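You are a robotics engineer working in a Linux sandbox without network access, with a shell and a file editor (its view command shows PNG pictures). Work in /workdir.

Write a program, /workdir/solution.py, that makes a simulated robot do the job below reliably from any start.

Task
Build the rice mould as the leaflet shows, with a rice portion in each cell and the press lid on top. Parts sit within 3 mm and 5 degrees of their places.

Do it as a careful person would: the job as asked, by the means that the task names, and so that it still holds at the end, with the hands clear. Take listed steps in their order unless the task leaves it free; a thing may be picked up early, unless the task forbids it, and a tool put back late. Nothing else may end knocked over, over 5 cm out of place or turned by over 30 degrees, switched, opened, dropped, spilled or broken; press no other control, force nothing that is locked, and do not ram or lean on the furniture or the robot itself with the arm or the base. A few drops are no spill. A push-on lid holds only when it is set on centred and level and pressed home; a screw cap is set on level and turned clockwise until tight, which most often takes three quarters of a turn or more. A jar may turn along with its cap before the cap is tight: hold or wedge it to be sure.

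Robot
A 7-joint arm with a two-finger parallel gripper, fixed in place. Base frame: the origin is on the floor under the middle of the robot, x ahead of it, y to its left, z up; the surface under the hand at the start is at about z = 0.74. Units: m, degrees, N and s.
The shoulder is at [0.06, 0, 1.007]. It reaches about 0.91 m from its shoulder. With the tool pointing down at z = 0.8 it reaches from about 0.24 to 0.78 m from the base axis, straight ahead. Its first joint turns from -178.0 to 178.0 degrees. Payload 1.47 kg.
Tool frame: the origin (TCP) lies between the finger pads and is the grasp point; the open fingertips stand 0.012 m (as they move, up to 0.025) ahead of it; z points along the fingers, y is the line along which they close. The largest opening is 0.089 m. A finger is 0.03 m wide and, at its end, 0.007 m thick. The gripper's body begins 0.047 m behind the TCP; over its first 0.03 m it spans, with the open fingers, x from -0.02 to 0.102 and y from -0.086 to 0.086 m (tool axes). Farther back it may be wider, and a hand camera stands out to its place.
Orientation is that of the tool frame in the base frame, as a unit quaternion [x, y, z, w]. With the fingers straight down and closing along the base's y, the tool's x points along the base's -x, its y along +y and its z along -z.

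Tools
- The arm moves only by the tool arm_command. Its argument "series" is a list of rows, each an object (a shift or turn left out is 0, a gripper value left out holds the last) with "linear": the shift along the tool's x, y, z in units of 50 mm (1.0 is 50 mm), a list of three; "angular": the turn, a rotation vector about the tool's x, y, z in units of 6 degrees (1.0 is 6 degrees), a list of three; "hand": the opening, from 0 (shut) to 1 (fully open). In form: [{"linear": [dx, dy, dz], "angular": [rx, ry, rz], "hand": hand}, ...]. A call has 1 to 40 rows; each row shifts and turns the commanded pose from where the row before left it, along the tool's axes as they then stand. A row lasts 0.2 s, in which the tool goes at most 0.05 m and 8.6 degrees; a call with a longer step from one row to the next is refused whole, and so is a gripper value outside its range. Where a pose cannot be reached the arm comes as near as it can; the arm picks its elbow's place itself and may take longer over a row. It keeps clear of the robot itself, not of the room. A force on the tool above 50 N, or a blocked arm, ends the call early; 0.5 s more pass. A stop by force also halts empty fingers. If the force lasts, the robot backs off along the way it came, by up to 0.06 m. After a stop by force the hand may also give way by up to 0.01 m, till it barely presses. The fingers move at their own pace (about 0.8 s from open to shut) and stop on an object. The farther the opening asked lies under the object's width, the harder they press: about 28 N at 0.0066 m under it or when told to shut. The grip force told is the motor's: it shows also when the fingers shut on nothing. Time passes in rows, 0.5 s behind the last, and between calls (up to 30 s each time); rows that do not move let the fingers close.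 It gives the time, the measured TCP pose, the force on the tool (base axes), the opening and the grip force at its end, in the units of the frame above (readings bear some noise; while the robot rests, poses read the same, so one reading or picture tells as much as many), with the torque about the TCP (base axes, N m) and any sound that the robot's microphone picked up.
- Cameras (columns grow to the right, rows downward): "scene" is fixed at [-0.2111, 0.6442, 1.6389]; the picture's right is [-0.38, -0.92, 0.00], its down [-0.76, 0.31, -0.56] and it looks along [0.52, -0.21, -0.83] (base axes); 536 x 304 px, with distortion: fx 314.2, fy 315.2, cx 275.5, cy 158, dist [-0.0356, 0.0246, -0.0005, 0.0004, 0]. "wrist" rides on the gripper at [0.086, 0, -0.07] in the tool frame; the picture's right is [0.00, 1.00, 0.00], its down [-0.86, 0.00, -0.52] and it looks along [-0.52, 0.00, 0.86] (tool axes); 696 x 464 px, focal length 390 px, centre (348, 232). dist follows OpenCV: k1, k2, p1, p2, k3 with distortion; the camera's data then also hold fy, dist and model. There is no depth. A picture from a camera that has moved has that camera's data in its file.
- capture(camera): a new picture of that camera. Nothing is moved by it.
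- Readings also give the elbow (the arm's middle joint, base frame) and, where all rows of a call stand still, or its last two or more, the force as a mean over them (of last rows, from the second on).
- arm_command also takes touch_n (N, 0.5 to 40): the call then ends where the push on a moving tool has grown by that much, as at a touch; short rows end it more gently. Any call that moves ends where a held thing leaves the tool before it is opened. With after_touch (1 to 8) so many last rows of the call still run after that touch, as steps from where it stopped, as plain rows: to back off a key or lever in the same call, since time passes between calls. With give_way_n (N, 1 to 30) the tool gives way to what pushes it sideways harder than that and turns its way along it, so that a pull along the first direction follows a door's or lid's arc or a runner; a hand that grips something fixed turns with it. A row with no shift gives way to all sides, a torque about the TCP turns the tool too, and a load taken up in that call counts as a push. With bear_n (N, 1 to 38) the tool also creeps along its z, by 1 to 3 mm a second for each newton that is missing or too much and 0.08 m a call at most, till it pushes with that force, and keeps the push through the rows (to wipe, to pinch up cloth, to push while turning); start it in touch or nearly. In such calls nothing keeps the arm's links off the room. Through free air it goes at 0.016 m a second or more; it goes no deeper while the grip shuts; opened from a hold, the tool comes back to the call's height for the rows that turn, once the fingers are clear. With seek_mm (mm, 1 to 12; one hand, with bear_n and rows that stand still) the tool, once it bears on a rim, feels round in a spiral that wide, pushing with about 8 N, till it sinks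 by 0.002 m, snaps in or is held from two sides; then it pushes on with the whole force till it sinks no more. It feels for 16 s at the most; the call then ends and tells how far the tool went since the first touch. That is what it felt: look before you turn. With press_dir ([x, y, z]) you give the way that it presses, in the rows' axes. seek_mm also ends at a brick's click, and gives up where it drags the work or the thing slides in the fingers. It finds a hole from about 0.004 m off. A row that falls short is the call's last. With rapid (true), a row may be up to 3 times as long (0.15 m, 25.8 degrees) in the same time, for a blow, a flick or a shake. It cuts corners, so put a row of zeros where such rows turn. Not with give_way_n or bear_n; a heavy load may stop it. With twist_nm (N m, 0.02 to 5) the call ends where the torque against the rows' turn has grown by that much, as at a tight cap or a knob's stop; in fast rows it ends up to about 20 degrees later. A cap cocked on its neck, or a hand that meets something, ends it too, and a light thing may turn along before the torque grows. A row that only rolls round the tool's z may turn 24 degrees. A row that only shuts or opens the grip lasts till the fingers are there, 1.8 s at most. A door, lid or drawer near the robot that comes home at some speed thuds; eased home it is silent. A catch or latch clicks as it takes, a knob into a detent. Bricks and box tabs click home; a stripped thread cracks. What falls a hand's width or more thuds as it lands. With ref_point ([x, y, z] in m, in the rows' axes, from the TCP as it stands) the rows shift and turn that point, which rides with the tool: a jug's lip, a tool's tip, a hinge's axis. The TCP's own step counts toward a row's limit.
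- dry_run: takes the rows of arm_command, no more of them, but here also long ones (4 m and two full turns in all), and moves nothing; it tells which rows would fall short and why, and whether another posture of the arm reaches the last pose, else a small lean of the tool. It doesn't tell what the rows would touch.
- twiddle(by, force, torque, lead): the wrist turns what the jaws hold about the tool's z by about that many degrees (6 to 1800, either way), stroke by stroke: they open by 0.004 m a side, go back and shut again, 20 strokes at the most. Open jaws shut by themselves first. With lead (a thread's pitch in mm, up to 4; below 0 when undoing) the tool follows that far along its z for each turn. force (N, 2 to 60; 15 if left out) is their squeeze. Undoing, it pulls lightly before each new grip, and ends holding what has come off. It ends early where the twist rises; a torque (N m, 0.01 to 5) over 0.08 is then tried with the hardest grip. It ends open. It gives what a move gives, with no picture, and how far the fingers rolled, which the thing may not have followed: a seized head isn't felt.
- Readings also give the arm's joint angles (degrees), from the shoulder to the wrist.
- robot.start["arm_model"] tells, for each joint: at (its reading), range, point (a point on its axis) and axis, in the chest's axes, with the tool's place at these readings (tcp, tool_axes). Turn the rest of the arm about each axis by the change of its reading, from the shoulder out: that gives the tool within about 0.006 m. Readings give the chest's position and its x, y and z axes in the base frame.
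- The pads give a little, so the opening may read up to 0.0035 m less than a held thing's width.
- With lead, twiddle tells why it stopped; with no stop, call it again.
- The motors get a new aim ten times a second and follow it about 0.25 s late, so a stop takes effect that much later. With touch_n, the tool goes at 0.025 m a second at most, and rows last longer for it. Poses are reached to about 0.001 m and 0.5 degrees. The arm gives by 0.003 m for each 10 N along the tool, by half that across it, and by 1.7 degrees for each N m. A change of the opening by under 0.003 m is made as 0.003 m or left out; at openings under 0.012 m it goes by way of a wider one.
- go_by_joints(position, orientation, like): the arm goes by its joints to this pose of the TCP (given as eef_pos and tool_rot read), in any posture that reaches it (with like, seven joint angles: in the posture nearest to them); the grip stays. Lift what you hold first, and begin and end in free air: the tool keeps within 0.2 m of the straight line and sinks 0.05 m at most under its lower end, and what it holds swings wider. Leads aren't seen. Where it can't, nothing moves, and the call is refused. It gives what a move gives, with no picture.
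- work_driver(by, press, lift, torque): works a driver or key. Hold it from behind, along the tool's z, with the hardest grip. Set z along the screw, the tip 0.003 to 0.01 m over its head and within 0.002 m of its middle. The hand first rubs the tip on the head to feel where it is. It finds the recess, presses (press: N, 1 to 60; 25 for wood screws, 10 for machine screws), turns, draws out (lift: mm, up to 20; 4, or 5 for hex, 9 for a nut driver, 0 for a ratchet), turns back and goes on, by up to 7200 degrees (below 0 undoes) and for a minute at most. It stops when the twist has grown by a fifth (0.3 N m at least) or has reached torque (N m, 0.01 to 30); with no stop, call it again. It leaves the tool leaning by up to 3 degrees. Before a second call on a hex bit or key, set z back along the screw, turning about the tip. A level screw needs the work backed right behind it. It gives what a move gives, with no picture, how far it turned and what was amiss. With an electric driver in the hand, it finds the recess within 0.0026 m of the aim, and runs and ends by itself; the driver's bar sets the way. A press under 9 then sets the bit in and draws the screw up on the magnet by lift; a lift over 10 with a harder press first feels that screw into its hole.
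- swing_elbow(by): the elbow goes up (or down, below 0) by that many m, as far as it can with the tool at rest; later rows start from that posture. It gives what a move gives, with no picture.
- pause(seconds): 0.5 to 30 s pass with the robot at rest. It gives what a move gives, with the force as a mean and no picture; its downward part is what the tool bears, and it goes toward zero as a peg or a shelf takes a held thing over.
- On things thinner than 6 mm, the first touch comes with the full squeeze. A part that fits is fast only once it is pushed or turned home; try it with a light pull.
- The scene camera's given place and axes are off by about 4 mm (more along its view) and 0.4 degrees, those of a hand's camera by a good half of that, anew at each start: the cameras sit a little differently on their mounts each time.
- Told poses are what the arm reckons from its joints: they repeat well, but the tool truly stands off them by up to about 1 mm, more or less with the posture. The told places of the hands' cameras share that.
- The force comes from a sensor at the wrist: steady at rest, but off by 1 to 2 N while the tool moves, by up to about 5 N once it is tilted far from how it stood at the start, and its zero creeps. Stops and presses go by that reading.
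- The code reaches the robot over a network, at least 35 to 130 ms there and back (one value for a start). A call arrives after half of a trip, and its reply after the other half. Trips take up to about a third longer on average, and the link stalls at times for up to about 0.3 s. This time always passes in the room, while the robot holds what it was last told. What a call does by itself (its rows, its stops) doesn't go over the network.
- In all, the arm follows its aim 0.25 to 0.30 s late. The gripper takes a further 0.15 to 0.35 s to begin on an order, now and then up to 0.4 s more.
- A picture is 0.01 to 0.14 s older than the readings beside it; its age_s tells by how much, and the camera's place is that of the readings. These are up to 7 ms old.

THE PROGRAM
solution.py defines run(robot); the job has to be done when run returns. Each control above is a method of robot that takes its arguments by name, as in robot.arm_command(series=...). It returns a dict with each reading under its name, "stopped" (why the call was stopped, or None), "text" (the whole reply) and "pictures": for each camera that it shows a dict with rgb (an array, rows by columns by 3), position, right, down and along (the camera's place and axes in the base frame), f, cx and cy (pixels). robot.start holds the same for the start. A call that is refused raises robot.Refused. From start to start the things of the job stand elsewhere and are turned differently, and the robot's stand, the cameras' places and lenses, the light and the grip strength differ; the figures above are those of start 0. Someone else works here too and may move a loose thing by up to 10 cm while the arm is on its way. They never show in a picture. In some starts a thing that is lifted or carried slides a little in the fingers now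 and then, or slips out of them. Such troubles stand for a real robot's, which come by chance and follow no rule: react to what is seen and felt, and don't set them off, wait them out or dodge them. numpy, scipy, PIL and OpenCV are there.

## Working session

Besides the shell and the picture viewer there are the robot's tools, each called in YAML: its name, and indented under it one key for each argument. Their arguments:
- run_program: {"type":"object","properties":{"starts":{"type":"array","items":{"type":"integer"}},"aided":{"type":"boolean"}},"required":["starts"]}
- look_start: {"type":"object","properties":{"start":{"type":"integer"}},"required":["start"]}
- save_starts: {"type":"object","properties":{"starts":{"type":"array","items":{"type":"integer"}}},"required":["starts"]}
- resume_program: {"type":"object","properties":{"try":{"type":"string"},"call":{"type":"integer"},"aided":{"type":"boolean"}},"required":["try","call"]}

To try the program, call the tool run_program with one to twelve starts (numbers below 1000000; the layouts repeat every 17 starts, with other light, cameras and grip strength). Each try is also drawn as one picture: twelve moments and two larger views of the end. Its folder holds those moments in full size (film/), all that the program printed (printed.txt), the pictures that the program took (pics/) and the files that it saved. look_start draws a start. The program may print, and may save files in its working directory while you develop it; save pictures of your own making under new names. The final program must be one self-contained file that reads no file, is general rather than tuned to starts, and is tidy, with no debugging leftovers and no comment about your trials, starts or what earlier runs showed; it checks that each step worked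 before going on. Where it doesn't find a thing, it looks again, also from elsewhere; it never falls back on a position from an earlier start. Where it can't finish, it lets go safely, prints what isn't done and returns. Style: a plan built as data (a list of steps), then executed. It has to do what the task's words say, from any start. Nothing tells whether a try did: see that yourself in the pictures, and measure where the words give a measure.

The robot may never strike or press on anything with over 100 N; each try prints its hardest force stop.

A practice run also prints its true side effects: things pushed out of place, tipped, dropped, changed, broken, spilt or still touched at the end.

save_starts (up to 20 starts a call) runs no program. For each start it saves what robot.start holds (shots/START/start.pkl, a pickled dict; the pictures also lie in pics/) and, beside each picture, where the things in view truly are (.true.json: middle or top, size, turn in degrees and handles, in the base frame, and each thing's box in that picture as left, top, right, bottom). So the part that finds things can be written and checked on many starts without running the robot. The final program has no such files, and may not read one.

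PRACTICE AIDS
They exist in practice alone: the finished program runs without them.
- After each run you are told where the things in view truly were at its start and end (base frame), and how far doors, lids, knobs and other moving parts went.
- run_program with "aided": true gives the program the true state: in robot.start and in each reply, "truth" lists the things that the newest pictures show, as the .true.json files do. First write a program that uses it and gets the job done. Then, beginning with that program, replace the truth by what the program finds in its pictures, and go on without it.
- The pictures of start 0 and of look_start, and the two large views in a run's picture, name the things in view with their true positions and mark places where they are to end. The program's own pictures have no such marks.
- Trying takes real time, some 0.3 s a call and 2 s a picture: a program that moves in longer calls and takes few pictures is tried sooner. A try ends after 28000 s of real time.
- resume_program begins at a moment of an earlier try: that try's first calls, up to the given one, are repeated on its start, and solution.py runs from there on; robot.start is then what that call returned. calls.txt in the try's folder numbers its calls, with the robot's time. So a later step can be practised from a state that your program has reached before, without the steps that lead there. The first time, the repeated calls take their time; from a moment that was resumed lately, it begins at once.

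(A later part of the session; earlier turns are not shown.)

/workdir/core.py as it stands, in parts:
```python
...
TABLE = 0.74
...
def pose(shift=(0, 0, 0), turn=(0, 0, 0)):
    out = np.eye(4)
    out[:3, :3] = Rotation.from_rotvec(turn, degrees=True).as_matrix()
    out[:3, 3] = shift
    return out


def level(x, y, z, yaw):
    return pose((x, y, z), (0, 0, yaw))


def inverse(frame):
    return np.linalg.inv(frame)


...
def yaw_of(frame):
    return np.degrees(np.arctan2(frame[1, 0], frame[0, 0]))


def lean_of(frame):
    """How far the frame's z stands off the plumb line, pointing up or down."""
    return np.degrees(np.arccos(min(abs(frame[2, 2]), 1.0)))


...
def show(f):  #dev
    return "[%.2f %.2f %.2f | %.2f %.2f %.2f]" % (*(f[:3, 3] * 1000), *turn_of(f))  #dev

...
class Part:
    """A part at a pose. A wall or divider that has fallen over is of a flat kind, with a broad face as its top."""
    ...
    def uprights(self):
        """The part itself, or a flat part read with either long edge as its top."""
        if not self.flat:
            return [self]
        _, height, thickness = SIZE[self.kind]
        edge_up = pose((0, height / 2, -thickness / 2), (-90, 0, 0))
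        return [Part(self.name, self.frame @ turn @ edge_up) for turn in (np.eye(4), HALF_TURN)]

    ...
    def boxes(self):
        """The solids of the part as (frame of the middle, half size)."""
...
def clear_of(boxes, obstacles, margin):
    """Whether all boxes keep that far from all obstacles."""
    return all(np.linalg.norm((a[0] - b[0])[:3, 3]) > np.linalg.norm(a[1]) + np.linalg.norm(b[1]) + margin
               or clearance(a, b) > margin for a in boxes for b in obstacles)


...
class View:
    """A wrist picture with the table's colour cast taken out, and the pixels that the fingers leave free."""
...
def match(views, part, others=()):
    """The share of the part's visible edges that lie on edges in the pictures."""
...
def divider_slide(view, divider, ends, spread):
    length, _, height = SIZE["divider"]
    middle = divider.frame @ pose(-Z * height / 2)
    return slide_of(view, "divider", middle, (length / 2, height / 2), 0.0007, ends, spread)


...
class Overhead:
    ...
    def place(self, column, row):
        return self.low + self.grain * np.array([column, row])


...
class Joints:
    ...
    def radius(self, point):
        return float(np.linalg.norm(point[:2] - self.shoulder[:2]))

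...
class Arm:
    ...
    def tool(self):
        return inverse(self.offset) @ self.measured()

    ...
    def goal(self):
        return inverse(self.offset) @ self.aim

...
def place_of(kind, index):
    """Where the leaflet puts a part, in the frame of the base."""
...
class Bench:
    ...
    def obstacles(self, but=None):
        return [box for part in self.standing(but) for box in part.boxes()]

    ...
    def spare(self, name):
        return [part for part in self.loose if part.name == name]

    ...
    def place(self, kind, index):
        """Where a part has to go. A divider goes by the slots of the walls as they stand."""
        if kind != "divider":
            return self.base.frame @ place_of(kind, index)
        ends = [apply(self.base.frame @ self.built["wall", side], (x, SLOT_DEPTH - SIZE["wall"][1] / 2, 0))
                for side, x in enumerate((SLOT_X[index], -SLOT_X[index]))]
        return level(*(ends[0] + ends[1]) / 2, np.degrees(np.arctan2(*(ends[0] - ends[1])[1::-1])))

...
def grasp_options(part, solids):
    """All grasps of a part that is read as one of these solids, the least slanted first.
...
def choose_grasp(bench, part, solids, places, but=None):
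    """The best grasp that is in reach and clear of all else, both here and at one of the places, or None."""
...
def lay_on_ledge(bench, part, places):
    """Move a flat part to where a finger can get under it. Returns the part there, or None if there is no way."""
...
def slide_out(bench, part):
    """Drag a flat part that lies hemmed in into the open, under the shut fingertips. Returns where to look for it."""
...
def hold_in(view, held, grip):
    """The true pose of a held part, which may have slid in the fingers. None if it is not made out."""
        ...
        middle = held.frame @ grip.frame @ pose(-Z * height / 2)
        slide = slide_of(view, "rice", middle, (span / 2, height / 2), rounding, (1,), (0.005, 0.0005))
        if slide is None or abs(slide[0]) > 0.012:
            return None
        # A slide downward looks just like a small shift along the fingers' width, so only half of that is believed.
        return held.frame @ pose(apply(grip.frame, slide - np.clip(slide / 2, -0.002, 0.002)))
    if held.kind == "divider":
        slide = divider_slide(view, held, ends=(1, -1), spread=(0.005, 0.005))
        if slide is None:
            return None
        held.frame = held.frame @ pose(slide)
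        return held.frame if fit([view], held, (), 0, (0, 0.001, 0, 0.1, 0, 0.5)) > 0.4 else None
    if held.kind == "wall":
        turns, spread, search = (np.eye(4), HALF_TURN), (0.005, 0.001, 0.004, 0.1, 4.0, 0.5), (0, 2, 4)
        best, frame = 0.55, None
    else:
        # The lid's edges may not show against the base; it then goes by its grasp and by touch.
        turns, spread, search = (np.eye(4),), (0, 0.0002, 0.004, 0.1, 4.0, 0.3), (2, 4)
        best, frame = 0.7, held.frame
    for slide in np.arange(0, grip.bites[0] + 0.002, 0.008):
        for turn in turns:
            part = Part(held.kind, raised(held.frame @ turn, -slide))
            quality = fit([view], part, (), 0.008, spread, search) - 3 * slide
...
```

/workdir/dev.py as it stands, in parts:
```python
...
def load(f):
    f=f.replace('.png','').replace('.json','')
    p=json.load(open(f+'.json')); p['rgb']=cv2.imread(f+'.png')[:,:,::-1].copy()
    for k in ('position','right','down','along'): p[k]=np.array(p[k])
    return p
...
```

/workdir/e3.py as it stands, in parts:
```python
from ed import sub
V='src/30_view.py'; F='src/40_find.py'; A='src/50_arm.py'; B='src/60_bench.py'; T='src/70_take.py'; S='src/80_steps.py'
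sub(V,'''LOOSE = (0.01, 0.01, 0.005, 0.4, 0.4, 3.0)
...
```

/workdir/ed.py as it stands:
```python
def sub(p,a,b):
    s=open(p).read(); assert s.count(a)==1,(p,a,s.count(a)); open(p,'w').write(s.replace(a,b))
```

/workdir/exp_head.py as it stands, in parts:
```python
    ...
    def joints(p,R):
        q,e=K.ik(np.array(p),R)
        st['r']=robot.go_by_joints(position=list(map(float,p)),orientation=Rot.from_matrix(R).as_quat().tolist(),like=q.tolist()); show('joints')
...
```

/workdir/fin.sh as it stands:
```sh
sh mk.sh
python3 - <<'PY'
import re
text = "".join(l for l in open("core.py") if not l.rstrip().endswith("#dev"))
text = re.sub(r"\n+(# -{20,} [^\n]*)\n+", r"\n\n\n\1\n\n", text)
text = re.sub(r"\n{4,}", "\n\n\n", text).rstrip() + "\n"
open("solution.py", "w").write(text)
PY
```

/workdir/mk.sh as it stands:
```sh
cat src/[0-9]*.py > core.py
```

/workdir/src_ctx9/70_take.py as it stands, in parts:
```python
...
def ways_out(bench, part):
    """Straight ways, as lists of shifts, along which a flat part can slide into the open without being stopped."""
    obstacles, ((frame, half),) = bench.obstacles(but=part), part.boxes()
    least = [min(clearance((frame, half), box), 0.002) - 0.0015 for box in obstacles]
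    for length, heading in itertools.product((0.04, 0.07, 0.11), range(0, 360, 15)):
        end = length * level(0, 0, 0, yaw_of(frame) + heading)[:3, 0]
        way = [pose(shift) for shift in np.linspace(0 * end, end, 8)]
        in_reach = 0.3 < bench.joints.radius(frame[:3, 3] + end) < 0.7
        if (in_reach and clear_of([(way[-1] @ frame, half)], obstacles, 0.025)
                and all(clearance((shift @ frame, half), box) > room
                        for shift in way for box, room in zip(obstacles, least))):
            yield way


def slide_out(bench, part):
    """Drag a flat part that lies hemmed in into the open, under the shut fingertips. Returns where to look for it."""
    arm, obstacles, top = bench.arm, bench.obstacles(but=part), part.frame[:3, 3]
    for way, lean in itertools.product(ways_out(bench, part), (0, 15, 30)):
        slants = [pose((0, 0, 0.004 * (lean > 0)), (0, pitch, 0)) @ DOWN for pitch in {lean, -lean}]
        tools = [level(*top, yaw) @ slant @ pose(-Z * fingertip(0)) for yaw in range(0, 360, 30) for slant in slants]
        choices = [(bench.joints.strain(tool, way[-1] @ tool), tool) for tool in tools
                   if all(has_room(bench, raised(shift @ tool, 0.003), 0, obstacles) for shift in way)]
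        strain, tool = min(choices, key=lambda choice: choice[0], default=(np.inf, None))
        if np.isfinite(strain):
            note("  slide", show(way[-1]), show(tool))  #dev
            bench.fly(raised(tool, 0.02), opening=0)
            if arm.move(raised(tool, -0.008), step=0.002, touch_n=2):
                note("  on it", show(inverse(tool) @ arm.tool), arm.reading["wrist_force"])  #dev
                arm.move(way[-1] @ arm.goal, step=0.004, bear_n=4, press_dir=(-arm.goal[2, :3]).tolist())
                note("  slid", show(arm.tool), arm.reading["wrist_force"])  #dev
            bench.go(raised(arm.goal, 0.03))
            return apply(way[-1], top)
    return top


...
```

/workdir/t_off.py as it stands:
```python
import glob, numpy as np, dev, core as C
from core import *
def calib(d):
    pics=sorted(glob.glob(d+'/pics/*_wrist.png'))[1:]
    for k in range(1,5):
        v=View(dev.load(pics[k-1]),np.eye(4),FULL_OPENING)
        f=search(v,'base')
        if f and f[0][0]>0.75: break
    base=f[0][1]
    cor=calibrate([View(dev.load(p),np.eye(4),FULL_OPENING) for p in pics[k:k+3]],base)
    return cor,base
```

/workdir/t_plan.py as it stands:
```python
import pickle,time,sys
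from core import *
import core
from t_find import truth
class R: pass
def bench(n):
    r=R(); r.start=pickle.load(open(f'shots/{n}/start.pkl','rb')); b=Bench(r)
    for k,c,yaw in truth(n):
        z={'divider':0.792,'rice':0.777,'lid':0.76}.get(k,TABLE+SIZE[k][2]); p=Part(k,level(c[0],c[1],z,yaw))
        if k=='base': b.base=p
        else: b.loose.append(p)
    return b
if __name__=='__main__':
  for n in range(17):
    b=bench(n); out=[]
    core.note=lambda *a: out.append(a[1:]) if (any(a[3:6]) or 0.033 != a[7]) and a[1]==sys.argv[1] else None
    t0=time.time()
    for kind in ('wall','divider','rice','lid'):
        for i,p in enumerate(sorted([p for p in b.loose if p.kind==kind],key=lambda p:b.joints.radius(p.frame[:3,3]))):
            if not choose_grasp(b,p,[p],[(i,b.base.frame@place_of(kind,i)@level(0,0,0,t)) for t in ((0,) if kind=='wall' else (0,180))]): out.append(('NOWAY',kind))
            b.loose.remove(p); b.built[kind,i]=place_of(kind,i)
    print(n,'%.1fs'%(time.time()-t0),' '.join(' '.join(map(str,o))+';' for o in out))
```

```bash
cd /workdir && python - <<'E'
from ed import sub
sub('src/80_steps.py','''        if slide is None:
            return None
        held.frame = held.frame @ pose(slide)
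''','''        if slide is None:
            # A divider that has not slid down may have its far end just outside the picture.
            slide = divider_slide(view, held, ends=(1,), spread=(0.005, 0.0005))
            if slide is None or abs(slide[0]) > 0.004:
                return None
        held.frame = held.frame @ pose(slide)
''')
E
sh mk.sh; cat > t_185b.py <<'E'
from t_off import *
import core
d='runs/052_start185'
cor,base=calib(d)
g=next(core.grasp_options(Part('divider',np.eye(4)),[Part('divider',np.eye(4))]))[0]
for n in (101,124,129,163,167,201):
    v=View(dev.load(f'{d}/pics/{n:03d}_wrist.png'),cor,0.004)
    f0=v.tool@g.held.frame
    f=core.hold_in(v,Part('divider',f0),g.grip); print(n,None if f is None else show(inverse(f0)@f))
E
OMP_NUM_THREADS=1 python t_185b.py
python - <<'E'
import glob,re,collections
for f in sorted(glob.glob('/workdir/runs/0[3-5]*/printed.txt')):
    n=int(f.split('/')[-2][:3])
    if n<33: continue
    c=collections.Counter(); msg=collections.defaultdict(list)
    for l in open(f):
        m=re.match(r"((?:wall|divider|rice portion) \d|press lid|find the \w+|clear the hand): (.*)",l)
        if m: c[m.group(1)]+=1; msg[m.group(1)].append(m.group(2)[:38])
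    for k,v in c.items():
        if v>=2 and n not in (45,): print(f.split('/')[-2],k,v,dict(collections.Counter(msg[k])))
E
```

```text
101 [0.32 0.51 0.63 | 0.01 -0.00 0.07]
124 [0.22 0.05 -0.00 | -0.01 -0.00 0.01]
129 [0.22 0.05 -0.00 | -0.01 0.00 0.01]
163 [-0.45 0.03 0.00 | -0.01 -0.00 0.00]
167 [-0.67 0.04 0.00 | -0.01 -0.00 0.00]
201 [1.10 0.11 1.75 | -0.00 0.00 0.02]
033_start127 rice portion 1 7 {'the rice is not where it was': 1, 'the fingers met something on their way': 6}
033_start131 wall 2 2 {'a move was stopped: stopped in row 6: ': 1, 'the wall is not in the fingers': 1}
033_start131 divider 5 7 {'no divider can be found and taken': 7}
036_start131 divider 5 2 {'no divider can be taken as it lies': 1, 'the divider is not where it was': 1}
038_start146 wall 1 7 {'a move was stopped: the held thing lef': 1, 'a move was stopped: stopped in row 6: ': 2, 'the wall does not go in': 4}
043_start172 divider 3 2 {'a move was stopped: stopped in row 2: ': 1, 'the divider is not in the fingers': 1}
046_start1 rice portion 2 2 {'a move was stopped: stopped in row 1: ': 1, 'the fingers met something on their way': 1}
052_start185 divider 6 4 {'the divider does not sit in the finger': 4}
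```

```bash
cd /workdir && rm -rf src_ctx9 && cp -r src src_ctx9 && sh fin.sh && awk 'length>120' solution.py; python -c "import solution"; grep -nE "note\(|#dev|truth|OPT|CLOCK|dump\(| show\(" solution.py; cp solution.py final_053.py
```

```text
(no output)
```

run_program:
  starts: [185,196,197,198,199,200,201,202,203,204,205,206]

```text
start 185: the program ran to its end; ended at 469 s after 321 calls; force stops 0; side effects: none; picture: runs/053_start185/film.png
truly, at the start (base frame, m): mould base middle [0.593, -0.049, 0.753], turned -79.0 degrees; slotted wall middle [0.807, 0.28, 0.765], turned -97.0 degrees; slotted wall middle [0.667, 0.279, 0.765], turned 91.0 degrees; divider middle [0.582, 0.366, 0.772], turned -102.0 degrees; divider middle [0.575, 0.33, 0.772], turned -102.0 degrees; divider middle [0.568, 0.295, 0.772], turned -102.0 degrees; divider middle [0.56, 0.26, 0.772], turned -102.0 degrees; divider middle [0.553, 0.225, 0.772], turned -102.0 degrees; divider middle [0.546, 0.189, 0.772], turned -102.0 degrees; rice portion middle [0.494, -0.324, 0.76], turned -78.0 degrees; rice portion middle [0.509, -0.392, 0.76], turned -78.0 degrees; rice portion middle [0.524, -0.461, 0.76], turned -78.0 degrees; rice portion middle [0.581, -0.34, 0.76], turned -78.0 degrees; rice portion middle [0.596, -0.409, 0.76], turned -78.0 degrees; press lid middle [0.779, -0.017, 0.764], turned 77.0 degrees; divider rack middle [0.564, 0.278, 0.751], turned -102.0 degrees
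truly, at the end (base frame, m): mould base middle [0.593, -0.049, 0.753], turned -79.0 degrees; slotted wall middle [0.559, -0.057, 0.781], turned 101.0 degrees; slotted wall middle [0.627, -0.043, 0.781], turned -79.0 degrees; divider middle [0.615, -0.163, 0.786], turned -79.0 degrees; press lid middle [0.592, -0.05, 0.824], turned 101.0 degrees; divider rack middle [0.564, 0.276, 0.751], turned -101.0 degrees; red tray middle [0.549, -0.384, 0.745], turned -78.0 degrees; mould leaflet middle [1.01, 0.065, 0.873], turned -83.0 degrees

start 196: the program ran to its end; ended at 531 s after 359 calls; force stops 0; side effects: none; picture: runs/053_start196/film.png
truly, at the start (base frame, m): mould base middle [0.671, -0.049, 0.753], turned -100.0 degrees; slotted wall middle [0.893, 0.226, 0.765], turned -88.0 degrees; slotted wall middle [0.811, 0.294, 0.765], turned 68.0 degrees; divider middle [0.662, 0.341, 0.772], turned -96.0 degrees; divider middle [0.659, 0.305, 0.772], turned -96.0 degrees; divider middle [0.655, 0.269, 0.772], turned -96.0 degrees; divider middle [0.651, 0.234, 0.772], turned -96.0 degrees; divider middle [0.647, 0.198, 0.772], turned -96.0 degrees; divider middle [0.644, 0.162, 0.772], turned -96.0 degrees; rice portion middle [0.545, -0.293, 0.76], turned -87.0 degrees; rice portion middle [0.548, -0.363, 0.76], turned -87.0 degrees; rice portion middle [0.552, -0.433, 0.76], turned -87.0 degrees; rice portion middle [0.628, -0.324, 0.76], turned -87.0 degrees; rice portion middle [0.632, -0.394, 0.76], turned -87.0 degrees; press lid middle [0.86, -0.074, 0.764], turned -95.0 degrees; divider rack middle [0.653, 0.251, 0.751], turned -96.0 degrees
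truly, at the end (base frame, m): mould base middle [0.671, -0.049, 0.753], turned -100.0 degrees; slotted wall middle [0.706, -0.056, 0.781], turned -100.0 degrees; slotted wall middle [0.637, -0.043, 0.781], turned 80.0 degrees; divider middle [0.652, -0.163, 0.786], turned -100.0 degrees; press lid middle [0.672, -0.049, 0.824], turned 80.0 degrees; divider rack middle [0.653, 0.251, 0.751], turned -96.0 degrees; red tray middle [0.589, -0.362, 0.745], turned -87.0 degrees; mould leaflet middle [1.071, -0.155, 0.873], turned -87.0 degrees

start 197: the program ran to its end; ended at 562 s after 359 calls; force stops 0; side effects: none; picture: runs/053_start197/film.png
truly, at the start (base frame, m): mould base middle [0.526, -0.09, 0.753], turned -50.0 degrees; slotted wall middle [0.766, 0.162, 0.765], turned -93.0 degrees; slotted wall middle [0.718, 0.193, 0.765], turned 88.0 degrees; divider middle [0.512, 0.285, 0.772], turned -61.0 degrees; divider middle [0.53, 0.253, 0.772], turned -61.0 degrees; divider middle [0.548, 0.222, 0.772], turned -61.0 degrees; divider middle [0.565, 0.19, 0.772], turned -61.0 degrees; divider middle [0.583, 0.159, 0.772], turned -61.0 degrees; divider middle [0.601, 0.128, 0.772], turned -61.0 degrees; rice portion middle [0.555, -0.38, 0.76], turned -74.0 degrees; rice portion middle [0.575, -0.448, 0.76], turned -74.0 degrees; rice portion middle [0.594, -0.515, 0.76], turned -74.0 degrees; rice portion middle [0.644, -0.391, 0.76], turned -74.0 degrees; rice portion middle [0.663, -0.458, 0.76], turned -74.0 degrees; press lid middle [0.815, -0.126, 0.764], turned -101.0 degrees; divider rack middle [0.556, 0.206, 0.751], turned -61.0 degrees
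truly, at the end (base frame, m): mould base middle [0.526, -0.09, 0.753], turned -50.0 degrees; slotted wall middle [0.5, -0.113, 0.781], turned 130.0 degrees; slotted wall middle [0.553, -0.068, 0.781], turned -50.0 degrees; press lid middle [0.527, -0.091, 0.824], turned 130.0 degrees; divider rack middle [0.557, 0.206, 0.751], turned -60.0 degrees; red tray middle [0.614, -0.436, 0.745], turned -74.0 degrees
divider 6: the divider is not in the fingers
press lid: the lid is not in the fingers

start 198: the program ran to its end; ended at 492 s after 329 calls; force stops 0; side effects: none; picture: runs/053_start198/film.png
truly, at the start (base frame, m): mould base middle [0.487, -0.025, 0.753], turned -175.0 degrees; slotted wall middle [0.708, 0.245, 0.765], turned -85.0 degrees; slotted wall middle [0.654, 0.198, 0.765], turned 85.0 degrees; divider middle [0.554, 0.3, 0.772], turned -107.0 degrees; divider middle [0.544, 0.266, 0.772], turned -107.0 degrees; divider middle [0.533, 0.231, 0.772], turned -107.0 degrees; divider middle [0.523, 0.197, 0.772], turned -107.0 degrees; divider middle [0.513, 0.162, 0.772], turned -107.0 degrees; divider middle [0.503, 0.128, 0.772], turned -107.0 degrees; rice portion middle [0.588, -0.328, 0.76], turned -92.0 degrees; rice portion middle [0.586, -0.398, 0.76], turned -92.0 degrees; rice portion middle [0.584, -0.468, 0.76], turned -92.0 degrees; rice portion middle [0.669, -0.365, 0.76], turned -92.0 degrees; rice portion middle [0.667, -0.435, 0.76], turned -92.0 degrees; press lid middle [0.751, -0.095, 0.764], turned -111.0 degrees
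truly, at the end (base frame, m): mould base middle [0.487, -0.025, 0.753], turned -175.0 degrees; slotted wall middle [0.49, -0.059, 0.781], turned -175.0 degrees; slotted wall middle [0.484, 0.01, 0.781], turned 5.0 degrees; press lid middle [0.488, -0.024, 0.824], turned -175.0 degrees; divider rack middle [0.529, 0.215, 0.751], turned -106.0 degrees; red tray middle [0.627, -0.399, 0.745], turned -92.0 degrees

start 199: the program ran to its end; ended at 585 s after 389 calls; force stops 0; side effects: none; picture: runs/053_start199/film.png
truly, at the start (base frame, m): mould base middle [0.513, 0.063, 0.753], turned -95.0 degrees; slotted wall middle [0.637, 0.331, 0.765], turned -97.0 degrees; slotted wall middle [0.585, 0.365, 0.765], turned 90.0 degrees; divider middle [0.396, 0.43, 0.772], turned -57.0 degrees; divider middle [0.416, 0.4, 0.772], turned -57.0 degrees; divider middle [0.436, 0.37, 0.772], turned -57.0 degrees; divider middle [0.456, 0.34, 0.772], turned -57.0 degrees; divider middle [0.476, 0.31, 0.772], turned -57.0 degrees; divider middle [0.495, 0.28, 0.772], turned -57.0 degrees; rice portion middle [0.463, -0.183, 0.76], turned -83.0 degrees; rice portion middle [0.472, -0.252, 0.76], turned -83.0 degrees; rice portion middle [0.481, -0.322, 0.76], turned -83.0 degrees; rice portion middle [0.548, -0.207, 0.76], turned -83.0 degrees; rice portion middle [0.557, -0.276, 0.76], turned -83.0 degrees; press lid middle [0.71, -0.03, 0.764], turned 90.0 degrees; divider rack middle [0.446, 0.355, 0.751], turned -57.0 degrees
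truly, at the end (base frame, m): mould base middle [0.513, 0.063, 0.753], turned -95.0 degrees; slotted wall middle [0.548, 0.06, 0.781], turned -95.0 degrees; slotted wall middle [0.478, 0.066, 0.781], turned 85.0 degrees; divider middle [0.503, -0.052, 0.786], turned -95.0 degrees; press lid middle [0.514, 0.063, 0.824], turned -95.0 degrees; mould leaflet middle [0.877, 0.087, 0.873], turned -89.0 degrees; divider rack middle [0.446, 0.356, 0.751], turned -56.0 degrees; red tray middle [0.512, -0.247, 0.745], turned -83.0 degrees
wall 1: a move was stopped: stopped in row 1: the held thing left the tool; the commanded pose is now the measured one
divider 6: a move was stopped: the held thing left the tool; the commanded pose is now the measured one
divider 3: the divider is not in the fingers

start 200: the program ran to its end; ended at 413 s after 198 calls; force stops 0; side effects: none; picture: runs/053_start200/film.png
truly, at the start (base frame, m): mould base middle [0.585, 0.058, 0.753], turned -92.0 degrees; slotted wall middle [0.738, 0.395, 0.765], turned -61.0 degrees; slotted wall middle [0.627, 0.375, 0.765], turned 85.0 degrees; divider middle [0.512, 0.432, 0.772], turned -79.0 degrees; divider middle [0.518, 0.396, 0.772], turned -79.0 degrees; divider middle [0.525, 0.361, 0.772], turned -79.0 degrees; divider middle [0.532, 0.325, 0.772], turned -79.0 degrees; divider middle [0.538, 0.29, 0.772], turned -79.0 degrees; divider middle [0.545, 0.255, 0.772], turned -79.0 degrees; rice portion middle [0.494, -0.222, 0.76], turned -81.0 degrees; rice portion middle [0.505, -0.291, 0.76], turned -81.0 degrees; rice portion middle [0.515, -0.36, 0.76], turned -81.0 degrees; rice portion middle [0.581, -0.244, 0.76], turned -81.0 degrees; rice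 portion middle [0.591, -0.313, 0.76], turned -81.0 degrees; press lid middle [0.739, 0.005, 0.764], turned -100.0 degrees; red tray middle [0.545, -0.285, 0.745], turned -81.0 degrees
truly, at the end (base frame, m): mould base middle [0.585, 0.058, 0.753], turned -92.0 degrees; slotted wall middle [0.772, 0.413, 0.746], turned -61.0 degrees; slotted wall middle [0.55, 0.059, 0.781], turned 88.0 degrees; divider middle [0.512, 0.432, 0.772], turned -79.0 degrees; divider middle [0.518, 0.396, 0.772], turned -79.0 degrees; divider middle [0.525, 0.361, 0.772], turned -79.0 degrees; divider middle [0.532, 0.325, 0.772], turned -79.0 degrees; divider middle [0.538, 0.29, 0.772], turned -79.0 degrees; divider middle [0.545, 0.255, 0.772], turned -79.0 degrees; rice portion middle [0.494, -0.222, 0.76], turned -81.0 degrees; rice portion middle [0.505, -0.291, 0.76], turned -81.0 degrees; rice portion middle [0.515, -0.36, 0.76], turned -81.0 degrees; rice portion middle [0.581, -0.244, 0.76], turned -81.0 degrees; rice portion middle [0.591, -0.313, 0.76], turned -81.0 degrees; press lid middle [0.739, 0.005, 0.764], turned -100.0 degrees; divider rack middle [0.528, 0.343, 0.751], turned -79.0 degrees
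wall 2: the wall is not in the fingers
wall 2: no wall can be taken as it lies
wall 2: no wall can be taken as it lies
wall 2: no wall can be taken as it lies
wall 2: no wall can be taken as it lies
wall 2: no wall can be taken as it lies
wall 2: no wall can be taken as it lies
Not done: wall 2, divider 1, divider 6, divider 3, divider 4, divider 2, divider 5, rice portion 1, rice portion 2, rice portion 3, rice portion 4, rice portion 5, press lid

start 201: the program ran to its end; ended at 471 s after 325 calls; force stops 0; side effects: none; picture: runs/053_start201/film.png
truly, at the start (base frame, m): mould base middle [0.6, -0.054, 0.753], turned -79.0 degrees; slotted wall middle [0.741, 0.18, 0.765], turned -98.0 degrees; slotted wall middle [0.636, 0.293, 0.765], turned 86.0 degrees; divider middle [0.538, 0.347, 0.772], turned -87.0 degrees; divider middle [0.54, 0.311, 0.772], turned -87.0 degrees; divider middle [0.542, 0.275, 0.772], turned -87.0 degrees; divider middle [0.544, 0.239, 0.772], turned -87.0 degrees; divider middle [0.546, 0.203, 0.772], turned -87.0 degrees; divider middle [0.548, 0.167, 0.772], turned -87.0 degrees; rice portion middle [0.551, -0.314, 0.76], turned -93.0 degrees; rice portion middle [0.548, -0.384, 0.76], turned -93.0 degrees; rice portion middle [0.544, -0.454, 0.76], turned -93.0 degrees; rice portion middle [0.631, -0.353, 0.76], turned -93.0 degrees; rice portion middle [0.628, -0.422, 0.76], turned -93.0 degrees; press lid middle [0.758, -0.096, 0.764], turned -93.0 degrees
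truly, at the end (base frame, m): mould base middle [0.6, -0.054, 0.753], turned -79.0 degrees; slotted wall middle [0.565, -0.061, 0.781], turned 101.0 degrees; slotted wall middle [0.634, -0.047, 0.781], turned -79.0 degrees; divider middle [0.578, 0.059, 0.786], turned -79.0 degrees; press lid middle [0.6, -0.055, 0.824], turned -79.0 degrees; mould leaflet middle [0.975, -0.021, 0.873], turned -96.0 degrees; divider rack middle [0.543, 0.257, 0.751], turned -87.0 degrees; red tray middle [0.588, -0.386, 0.745], turned -93.0 degrees

start 202: the program ran to its end; ended at 471 s after 330 calls; force stops 0; side effects: none; picture: runs/053_start202/film.png
truly, at the start (base frame, m): mould base middle [0.593, -0.049, 0.753], turned -79.0 degrees; slotted wall middle [0.807, 0.28, 0.765], turned -97.0 degrees; slotted wall middle [0.667, 0.279, 0.765], turned 91.0 degrees; divider middle [0.582, 0.366, 0.772], turned -102.0 degrees; divider middle [0.575, 0.33, 0.772], turned -102.0 degrees; divider middle [0.568, 0.295, 0.772], turned -102.0 degrees; divider middle [0.56, 0.26, 0.772], turned -102.0 degrees; divider middle [0.553, 0.225, 0.772], turned -102.0 degrees; divider middle [0.546, 0.189, 0.772], turned -102.0 degrees; rice portion middle [0.494, -0.324, 0.76], turned -78.0 degrees; rice portion middle [0.509, -0.392, 0.76], turned -78.0 degrees; rice portion middle [0.524, -0.461, 0.76], turned -78.0 degrees; rice portion middle [0.581, -0.34, 0.76], turned -78.0 degrees; rice portion middle [0.596, -0.409, 0.76], turned -78.0 degrees; press lid middle [0.779, -0.017, 0.764], turned 77.0 degrees; divider rack middle [0.564, 0.278, 0.751], turned -102.0 degrees
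truly, at the end (base frame, m): mould base middle [0.593, -0.049, 0.753], turned -79.0 degrees; slotted wall middle [0.559, -0.057, 0.781], turned 101.0 degrees; slotted wall middle [0.628, -0.043, 0.781], turned -79.0 degrees; divider middle [0.616, -0.163, 0.786], turned -79.0 degrees; press lid middle [0.593, -0.05, 0.824], turned 101.0 degrees; divider rack middle [0.564, 0.277, 0.751], turned -102.0 degrees; red tray middle [0.549, -0.384, 0.745], turned -78.0 degrees; mould leaflet middle [1.01, 0.065, 0.873], turned -83.0 degrees
rice portion 4: the rice is not where it was

start 203: the program ran to its end; ended at 525 s after 368 calls; force stops 0; side effects: none; picture: runs/053_start203/film.png
truly, at the start (base frame, m): mould base middle [0.499, -0.044, 0.753], turned 49.0 degrees; slotted wall middle [0.722, 0.261, 0.765], turned -96.0 degrees; slotted wall middle [0.614, 0.292, 0.765], turned 103.0 degrees; divider middle [0.478, 0.347, 0.772], turned -96.0 degrees; divider middle [0.474, 0.312, 0.772], turned -96.0 degrees; divider middle [0.47, 0.276, 0.772], turned -96.0 degrees; divider middle [0.466, 0.24, 0.772], turned -96.0 degrees; divider middle [0.462, 0.204, 0.772], turned -96.0 degrees; divider middle [0.459, 0.168, 0.772], turned -96.0 degrees; rice portion middle [0.543, -0.3, 0.76], turned -105.0 degrees; rice portion middle [0.525, -0.367, 0.76], turned -105.0 degrees; rice portion middle [0.507, -0.435, 0.76], turned -105.0 degrees; rice portion middle [0.613, -0.355, 0.76], turned -105.0 degrees; rice portion middle [0.595, -0.422, 0.76], turned -105.0 degrees; press lid middle [0.766, -0.161, 0.764], turned 96.0 degrees; red tray middle [0.565, -0.378, 0.745], turned -105.0 degrees
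truly, at the end (base frame, m): mould base middle [0.499, -0.044, 0.753], turned 49.0 degrees; slotted wall middle [0.525, -0.067, 0.781], turned -131.0 degrees; slotted wall middle [0.473, -0.021, 0.781], turned 49.0 degrees; divider middle [0.424, -0.13, 0.786], turned -131.0 degrees; press lid middle [0.499, -0.044, 0.824], turned 49.0 degrees; divider rack middle [0.468, 0.255, 0.751], turned -96.0 degrees; red tray middle [0.565, -0.378, 0.745], turned -105.0 degrees
wall 2: the wall is not in the fingers
wall 2: a move was stopped: stopped in row 6: the held thing left the tool; the commanded pose is now the measured one
divider 6: a move was stopped: stopped in row 2: the held thing left the tool; the commanded pose is now the measured one

start 204: the program ran to its end; ended at 486 s after 324 calls; force stops 0; side effects: none; picture: runs/053_start204/film.png
truly, at the start (base frame, m): mould base middle [0.353, 0.315, 0.753], turned -56.0 degrees; slotted wall middle [0.33, 0.713, 0.765], turned -55.0 degrees; slotted wall middle [0.261, 0.631, 0.765], turned 149.0 degrees; divider middle [0.121, 0.64, 0.772], turned -46.0 degrees; divider middle [0.146, 0.614, 0.772], turned -46.0 degrees; divider middle [0.171, 0.588, 0.772], turned -46.0 degrees; divider middle [0.196, 0.562, 0.772], turned -46.0 degrees; divider middle [0.221, 0.536, 0.772], turned -46.0 degrees; divider middle [0.246, 0.51, 0.772], turned -46.0 degrees; rice portion middle [0.645, 0.139, 0.76], turned -18.0 degrees; rice portion middle [0.711, 0.117, 0.76], turned -18.0 degrees; rice portion middle [0.778, 0.096, 0.76], turned -18.0 degrees; rice portion middle [0.703, 0.206, 0.76], turned -18.0 degrees; rice portion middle [0.77, 0.185, 0.76], turned -18.0 degrees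; press lid middle [0.536, 0.483, 0.764], turned 118.0 degrees
truly, at the end (base frame, m): mould base middle [0.353, 0.315, 0.753], turned -56.0 degrees; slotted wall middle [0.382, 0.334, 0.781], turned -56.0 degrees; slotted wall middle [0.324, 0.295, 0.781], turned 124.0 degrees; divider middle [0.289, 0.411, 0.786], turned -56.0 degrees; press lid middle [0.353, 0.315, 0.824], turned 124.0 degrees; divider rack middle [0.184, 0.574, 0.751], turned -46.0 degrees

start 205: the program ran to its end; ended at 455 s after 321 calls; force stops 0; side effects: none; picture: runs/053_start205/film.png
truly, at the start (base frame, m): mould base middle [0.38, 0.035, 0.753], turned -142.0 degrees; slotted wall middle [0.673, 0.37, 0.765], turned -74.0 degrees; slotted wall middle [0.585, 0.39, 0.765], turned 95.0 degrees; divider middle [0.407, 0.403, 0.772], turned -84.0 degrees; divider middle [0.411, 0.367, 0.772], turned -84.0 degrees; divider middle [0.415, 0.332, 0.772], turned -84.0 degrees; divider middle [0.419, 0.296, 0.772], turned -84.0 degrees; divider middle [0.423, 0.26, 0.772], turned -84.0 degrees; divider middle [0.427, 0.224, 0.772], turned -84.0 degrees; rice portion middle [0.587, -0.19, 0.76], turned -124.0 degrees; rice portion middle [0.547, -0.248, 0.76], turned -124.0 degrees; rice portion middle [0.508, -0.305, 0.76], turned -124.0 degrees; rice portion middle [0.635, -0.265, 0.76], turned -124.0 degrees; rice portion middle [0.596, -0.322, 0.76], turned -124.0 degrees; press lid middle [0.628, 0.047, 0.764], turned -104.0 degrees; divider rack middle [0.417, 0.314, 0.751], turned -84.0 degrees
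truly, at the end (base frame, m): mould base middle [0.38, 0.035, 0.753], turned -142.0 degrees; slotted wall middle [0.401, 0.007, 0.781], turned -142.0 degrees; slotted wall middle [0.358, 0.062, 0.781], turned 38.0 degrees; press lid middle [0.38, 0.036, 0.824], turned -142.0 degrees; divider rack middle [0.417, 0.311, 0.751], turned -83.0 degrees; red tray middle [0.581, -0.271, 0.745], turned -124.0 degrees

start 206: the program ran to its end; ended at 504 s after 329 calls; force stops 0; side effects: none; picture: runs/053_start206/film.png
truly, at the start (base frame, m): mould base middle [0.534, -0.006, 0.753], turned -73.0 degrees; slotted wall middle [0.775, 0.32, 0.765], turned -91.0 degrees; slotted wall middle [0.66, 0.345, 0.765], turned 85.0 degrees; divider middle [0.561, 0.385, 0.772], turned -101.0 degrees; divider middle [0.554, 0.35, 0.772], turned -101.0 degrees; divider middle [0.547, 0.315, 0.772], turned -101.0 degrees; divider middle [0.54, 0.279, 0.772], turned -101.0 degrees; divider middle [0.533, 0.244, 0.772], turned -101.0 degrees; divider middle [0.526, 0.209, 0.772], turned -101.0 degrees; rice portion middle [0.538, -0.263, 0.76], turned -114.0 degrees; rice portion middle [0.51, -0.327, 0.76], turned -114.0 degrees; rice portion middle [0.481, -0.391, 0.76], turned -114.0 degrees; rice portion middle [0.599, -0.328, 0.76], turned -114.0 degrees; rice portion middle [0.57, -0.392, 0.76], turned -114.0 degrees; press lid middle [0.75, 0.013, 0.764], turned -103.0 degrees; divider rack middle [0.543, 0.297, 0.751], turned -101.0 degrees
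truly, at the end (base frame, m): mould base middle [0.534, -0.006, 0.753], turned -73.0 degrees; slotted wall middle [0.5, -0.016, 0.781], turned 107.0 degrees; slotted wall middle [0.567, 0.004, 0.781], turned -73.0 degrees; divider middle [0.5, 0.104, 0.786], turned -73.0 degrees; press lid middle [0.533, -0.006, 0.824], turned 107.0 degrees; divider rack middle [0.543, 0.295, 0.751], turned -101.0 degrees; red tray middle [0.547, -0.344, 0.745], turned -114.0 degrees; mould leaflet middle [0.965, 0.108, 0.873], turned -93.0 degrees
```

View /workdir/runs/053_start200/film.png

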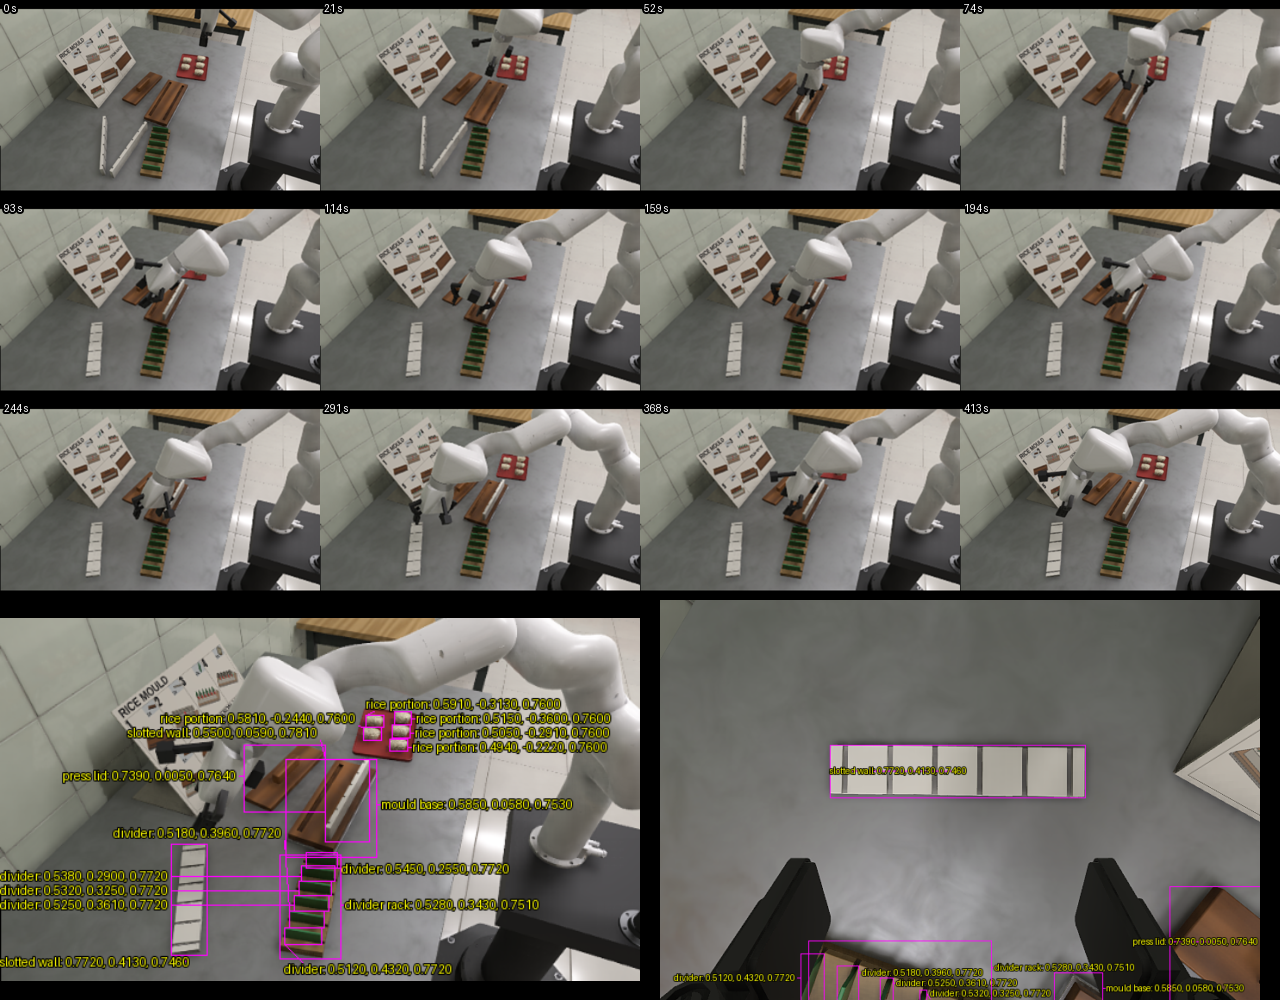

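save_starts:
  starts: [200]

```text
shots/200: start.pkl, pics/000_scene.true.json, pics/000_wrist.true.json
```

```bash
cd /workdir && ls runs/053_start200/pics/*wrist.png | sed 's/.*\///;s/_wrist.png//' | tr '\n' ' '; sed -n '50,85p' runs/053_start200/calls.txt | cut -c1-70 | tr '\n' ';'
```

```text
000 003 007 011 015 018 022 025 030 041 046 057 062 075 082 088 094 100 106 112 118 124 130 136 141 147 153 158 164 170 176 181 187 193 198 204 209 215 220 226 231 50 78.1 s arm_command;51 79.2 s pause;52 79.2 s capture;53 81.2 s arm_command;54 83.6 s arm_command;55 85.0 s arm_command;56 85.8 s arm_command;57 87.5 s arm_command;58 89.5 s arm_command;59 91.9 s go_by_joints;60 92.7 s arm_command;61 93.8 s pause;62 93.9 s capture;63 101.4 s arm_command;64 104.5 s go_by_joints;65 105.9 s arm_command;66 106.9 s pause;67 107.0 s capture;68 108.6 s arm_command;69 113.9 s go_by_joints;70 115.3 s arm_command;71 116.4 s pause;72 116.5 s capture;73 118.0 s arm_command;74 121.1 s go_by_joints;75 122.5 s arm_command;76 123.6 s pause;77 123.6 s capture;78 136.7 s arm_command;79 138.1 s go_by_joints;80 138.9 s arm_command;81 140.0 s pause;82 140.0 s capture;83 146.2 s arm_command;84 149.3 s go_by_joints;85 150.8 s arm_command;
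```

```bash
cd /workdir && cat > t_far.py <<'E'
import sys,time
from core import *
import core
from t_plan import bench
class Done(Exception): pass
def probe(b,part):
    places=[(i,b.place('wall',i)) for i in (0,1) if ('wall',i) not in b.built]
    got=[]
    def fly(t,opening=None): raise Done(t)
    b.fly=fly
    core.note=lambda *a: got.append(a)
    if choose_grasp(b,part,part.uprights(),places): return 'direct'
    try:
        lay_on_ledge(b,part,places)
    except Done: return 'ledge'
    try:
        slide_out(b,part)
    except Done as d:
        sh=np.array([float(x) for x in got[-1][1].strip('[]').split()[:3]])/1000
        lean=lean_of(d.args[0])
        part.frame=pose(sh)@part.frame
        r='slide %.2f lean %.0f'%(np.linalg.norm(sh),lean)
        try: lay_on_ledge(b,part,places)
        except Done: return r+' ok'
        return r+' STUCK'
    return 'NOWAY'
for n in map(int,sys.argv[1:]):
    out=[]
    for k in (0,1):
      for side in (-1,1):
        b=bench(n); t0=time.time()
        walls=sorted(b.spare('wall'),key=lambda p:b.joints.radius(p.frame[:3,3]))
        if k==1: b.loose.remove(walls[0]); b.built['wall',0]=place_of('wall',0)
        w=walls[k]; b.loose.remove(w)
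        f=w.frame@pose((0,side*0.04,0)); p=Part('flat wall',level(f[0,3],f[1,3],TABLE+0.012,yaw_of(f)))
        if not clear_of(p.boxes(),b.obstacles(),0): out.append('(on other)'); continue
        b.loose.append(p); r=b.joints.radius(p.frame[:3,3])
        out.append('w%d r%.2f %s %.0fs'%(k,r,probe(b,p),time.time()-t0))
    print(n,'; '.join(out),flush=True)
E
(OMP_NUM_THREADS=1 python t_far.py 0 1 2 3 4 5 6 7 8 > o1.txt 2>&1 &  OMP_NUM_THREADS=1 python t_far.py 9 10 11 12 13 14 15 16 > o2.txt 2>&1; wait); cat o1.txt o2.txt
```

```text
0 (on other); (on other); w1 r0.73 ledge 12s; w1 r0.80 ledge 12s
1 (on other); w0 r0.62 ledge 22s; w1 r0.68 ledge 1s; w1 r0.75 slide 0.07 lean 15 ok 2s
2 w0 r0.73 ledge 3s; (on other); w1 r0.75 ledge 2s; w1 r0.82 NOWAY 2s
3 (on other); (on other); w1 r0.70 ledge 1s; w1 r0.77 ledge 1s
4 (on other); (on other); w1 r0.70 ledge 1s; w1 r0.75 ledge 1s
5 w0 r0.59 ledge 25s; (on other); w1 r0.72 ledge 17s; w1 r0.66 ledge 17s
6 w0 r0.81 NOWAY 3s; w0 r0.74 ledge 3s; w1 r0.84 ledge 1s; w1 r0.90 NOWAY 1s
7 (on other); (on other); w1 r0.67 ledge 1s; (on other)
8 (on other); w0 r0.55 ledge 58s; w1 r0.58 ledge 1s; w1 r0.65 ledge 1s
9 (on other); w0 r0.78 ledge 1s; w1 r0.82 NOWAY 2s; w1 r0.90 NOWAY 1s
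10 (on other); w0 r0.65 ledge 1s; w1 r0.69 ledge 1s; w1 r0.76 slide 0.07 lean 15 ok 2s
11 (on other); (on other); w1 r0.65 ledge 2s; w1 r0.73 ledge 2s
12 (on other); (on other); (on other); w1 r0.70 ledge 5s
13 (on other); (on other); w1 r0.74 slide 0.07 lean 15 ok 4s; w1 r0.82 NOWAY 3s
14 w0 r0.68 ledge 1s; (on other); w1 r0.67 ledge 1s; w1 r0.74 ledge 1s
15 w0 r0.70 ledge 2s; (on other); w1 r0.76 ledge 1s; w1 r0.83 NOWAY 1s
16 w0 r0.67 ledge 1s; w0 r0.59 ledge 1s; w1 r0.68 ledge 1s; w1 r0.75 ledge 1s
```

```bash
cd /workdir && python - <<'E'
from ed import sub
sub('src/70_take.py','itertools.product((0.04, 0.07, 0.11), range(0, 360, 15))','itertools.product((0.04, 0.07, 0.11, 0.15, 0.19, 0.23), range(0, 360, 15))')
sub('src/70_take.py','itertools.product(ways_out(bench, part), (0, 15, 30))','itertools.product(ways_out(bench, part), (0, 15, 30, 45))')
sub('src/70_take.py','step=0.004, bear_n=4, press_dir=(-arm.goal[2, :3]).tolist())','step=0.006, bear_n=4, press_dir=(-arm.goal[2, :3]).tolist())')
sub('src/70_take.py','"""Drag a flat part that lies hemmed in into the open, under the shut fingertips. Returns where to look for it."""','"""Drag a flat part that is hemmed in or far off into the open, with shut fingers. Returns where to look for it."""')
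E
sh mk.sh; (OMP_NUM_THREADS=1 python t_far.py 2 6 9 > o1.txt 2>&1 &  OMP_NUM_THREADS=1 python t_far.py 13 15 > o2.txt 2>&1; wait); cat o1.txt o2.txt; cat x_dropw.py | head -60; cat mkres.py
```

```text
2 w0 r0.73 ledge 3s; (on other); w1 r0.75 ledge 2s; w1 r0.82 slide 0.15 lean 30 ok 4s
6 w0 r0.81 NOWAY 4s; w0 r0.74 ledge 3s; w1 r0.84 ledge 1s; w1 r0.90 NOWAY 1s
9 (on other); w0 r0.78 ledge 1s; w1 r0.82 NOWAY 1s; w1 r0.90 NOWAY 1s
13 (on other); (on other); w1 r0.74 slide 0.07 lean 15 ok 4s; w1 r0.82 NOWAY 2s
15 w0 r0.70 ledge 2s; (on other); w1 r0.76 ledge 1s; w1 r0.83 slide 0.15 lean 30 ok 2s

DROPS = {}
_put = put
def put(bench):
    kind = bench.held.kind
    rng = np.random.default_rng(int(abs(bench.arm.correction[0, 3]) * 1e7))
    if not DROPS:
        DROPS["wall"] = [0] * int(rng.integers(0, 2)) + [1]
    if DROPS.get(kind) and DROPS[kind].pop(0):
        there, here = bench.above(tool_for(bench, bench.grasp.place)), bench.above(bench.arm.goal)
        t = rng.uniform(0.0, 0.4)
        tool = pose((there - here)[:3, 3] * t) @ here @ pose(turn=(rng.choice([-1, 1]) * 14, 0, rng.uniform(-12, 12)))
        bench.fly(tool)
        bench.arm.grip(0.07)
        note("DROPPED", kind, round(t, 2))
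        raise Trouble("dropped")
    _put(bench)
PLAN = PLAN[:5]
"""mkres.py try_dir start built first_step extra -> solution.py (dev harness that resumes)"""
import sys,pickle,numpy as np
from t_off import *
d,start,built,first=sys.argv[1],int(sys.argv[2]),sys.argv[3],sys.argv[4]
extra=sys.argv[5] if len(sys.argv)>5 else ''
S=pickle.load(open(f'shots/{start}/start.pkl','rb'))
cor,base=calib(d)
tl=lambda v: np.asarray(v).tolist()
D={'arm_model':{k:tl(v) for k,v in S['arm_model'].items()},'chest position':tl(S['chest position']),'scene':{k:tl(S['pictures']['scene'][k]) for k in ('position','along')}}
print(show(base.frame))
open('solution.py','w').write(open('core.py').read()+f'''
_run=run
_Bench=Bench
class Bench(_Bench):
    def __init__(self,robot):
        super().__init__(robot)
        self.arm.correction=np.array({cor.tolist()})
        self.base=Part("base",np.array({base.frame.tolist()}))
        self.built={{k:place_of(*k) for k in {built}}}
        self.upset=True
def _find(bench):
    bench.restock({{n: min(bench.missing(n),3) for n in ("wall","rack","rice","lid") if bench.missing(n)}})
    {extra}
PLAN=[("find",_find,())]+PLAN[[n for n,_,_ in PLAN].index({first!r}):]
def run(robot):
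    D={D!r}
    r=dict(robot.pause(seconds=0.5)); r.update(D); r['pictures']={{'wrist':robot.capture(camera='wrist')['pictures']['wrist'],'scene':D['scene']}}
    class R:
        start=r
        def __getattr__(s,k): return getattr(robot,k)
    _run(R())
''')
```

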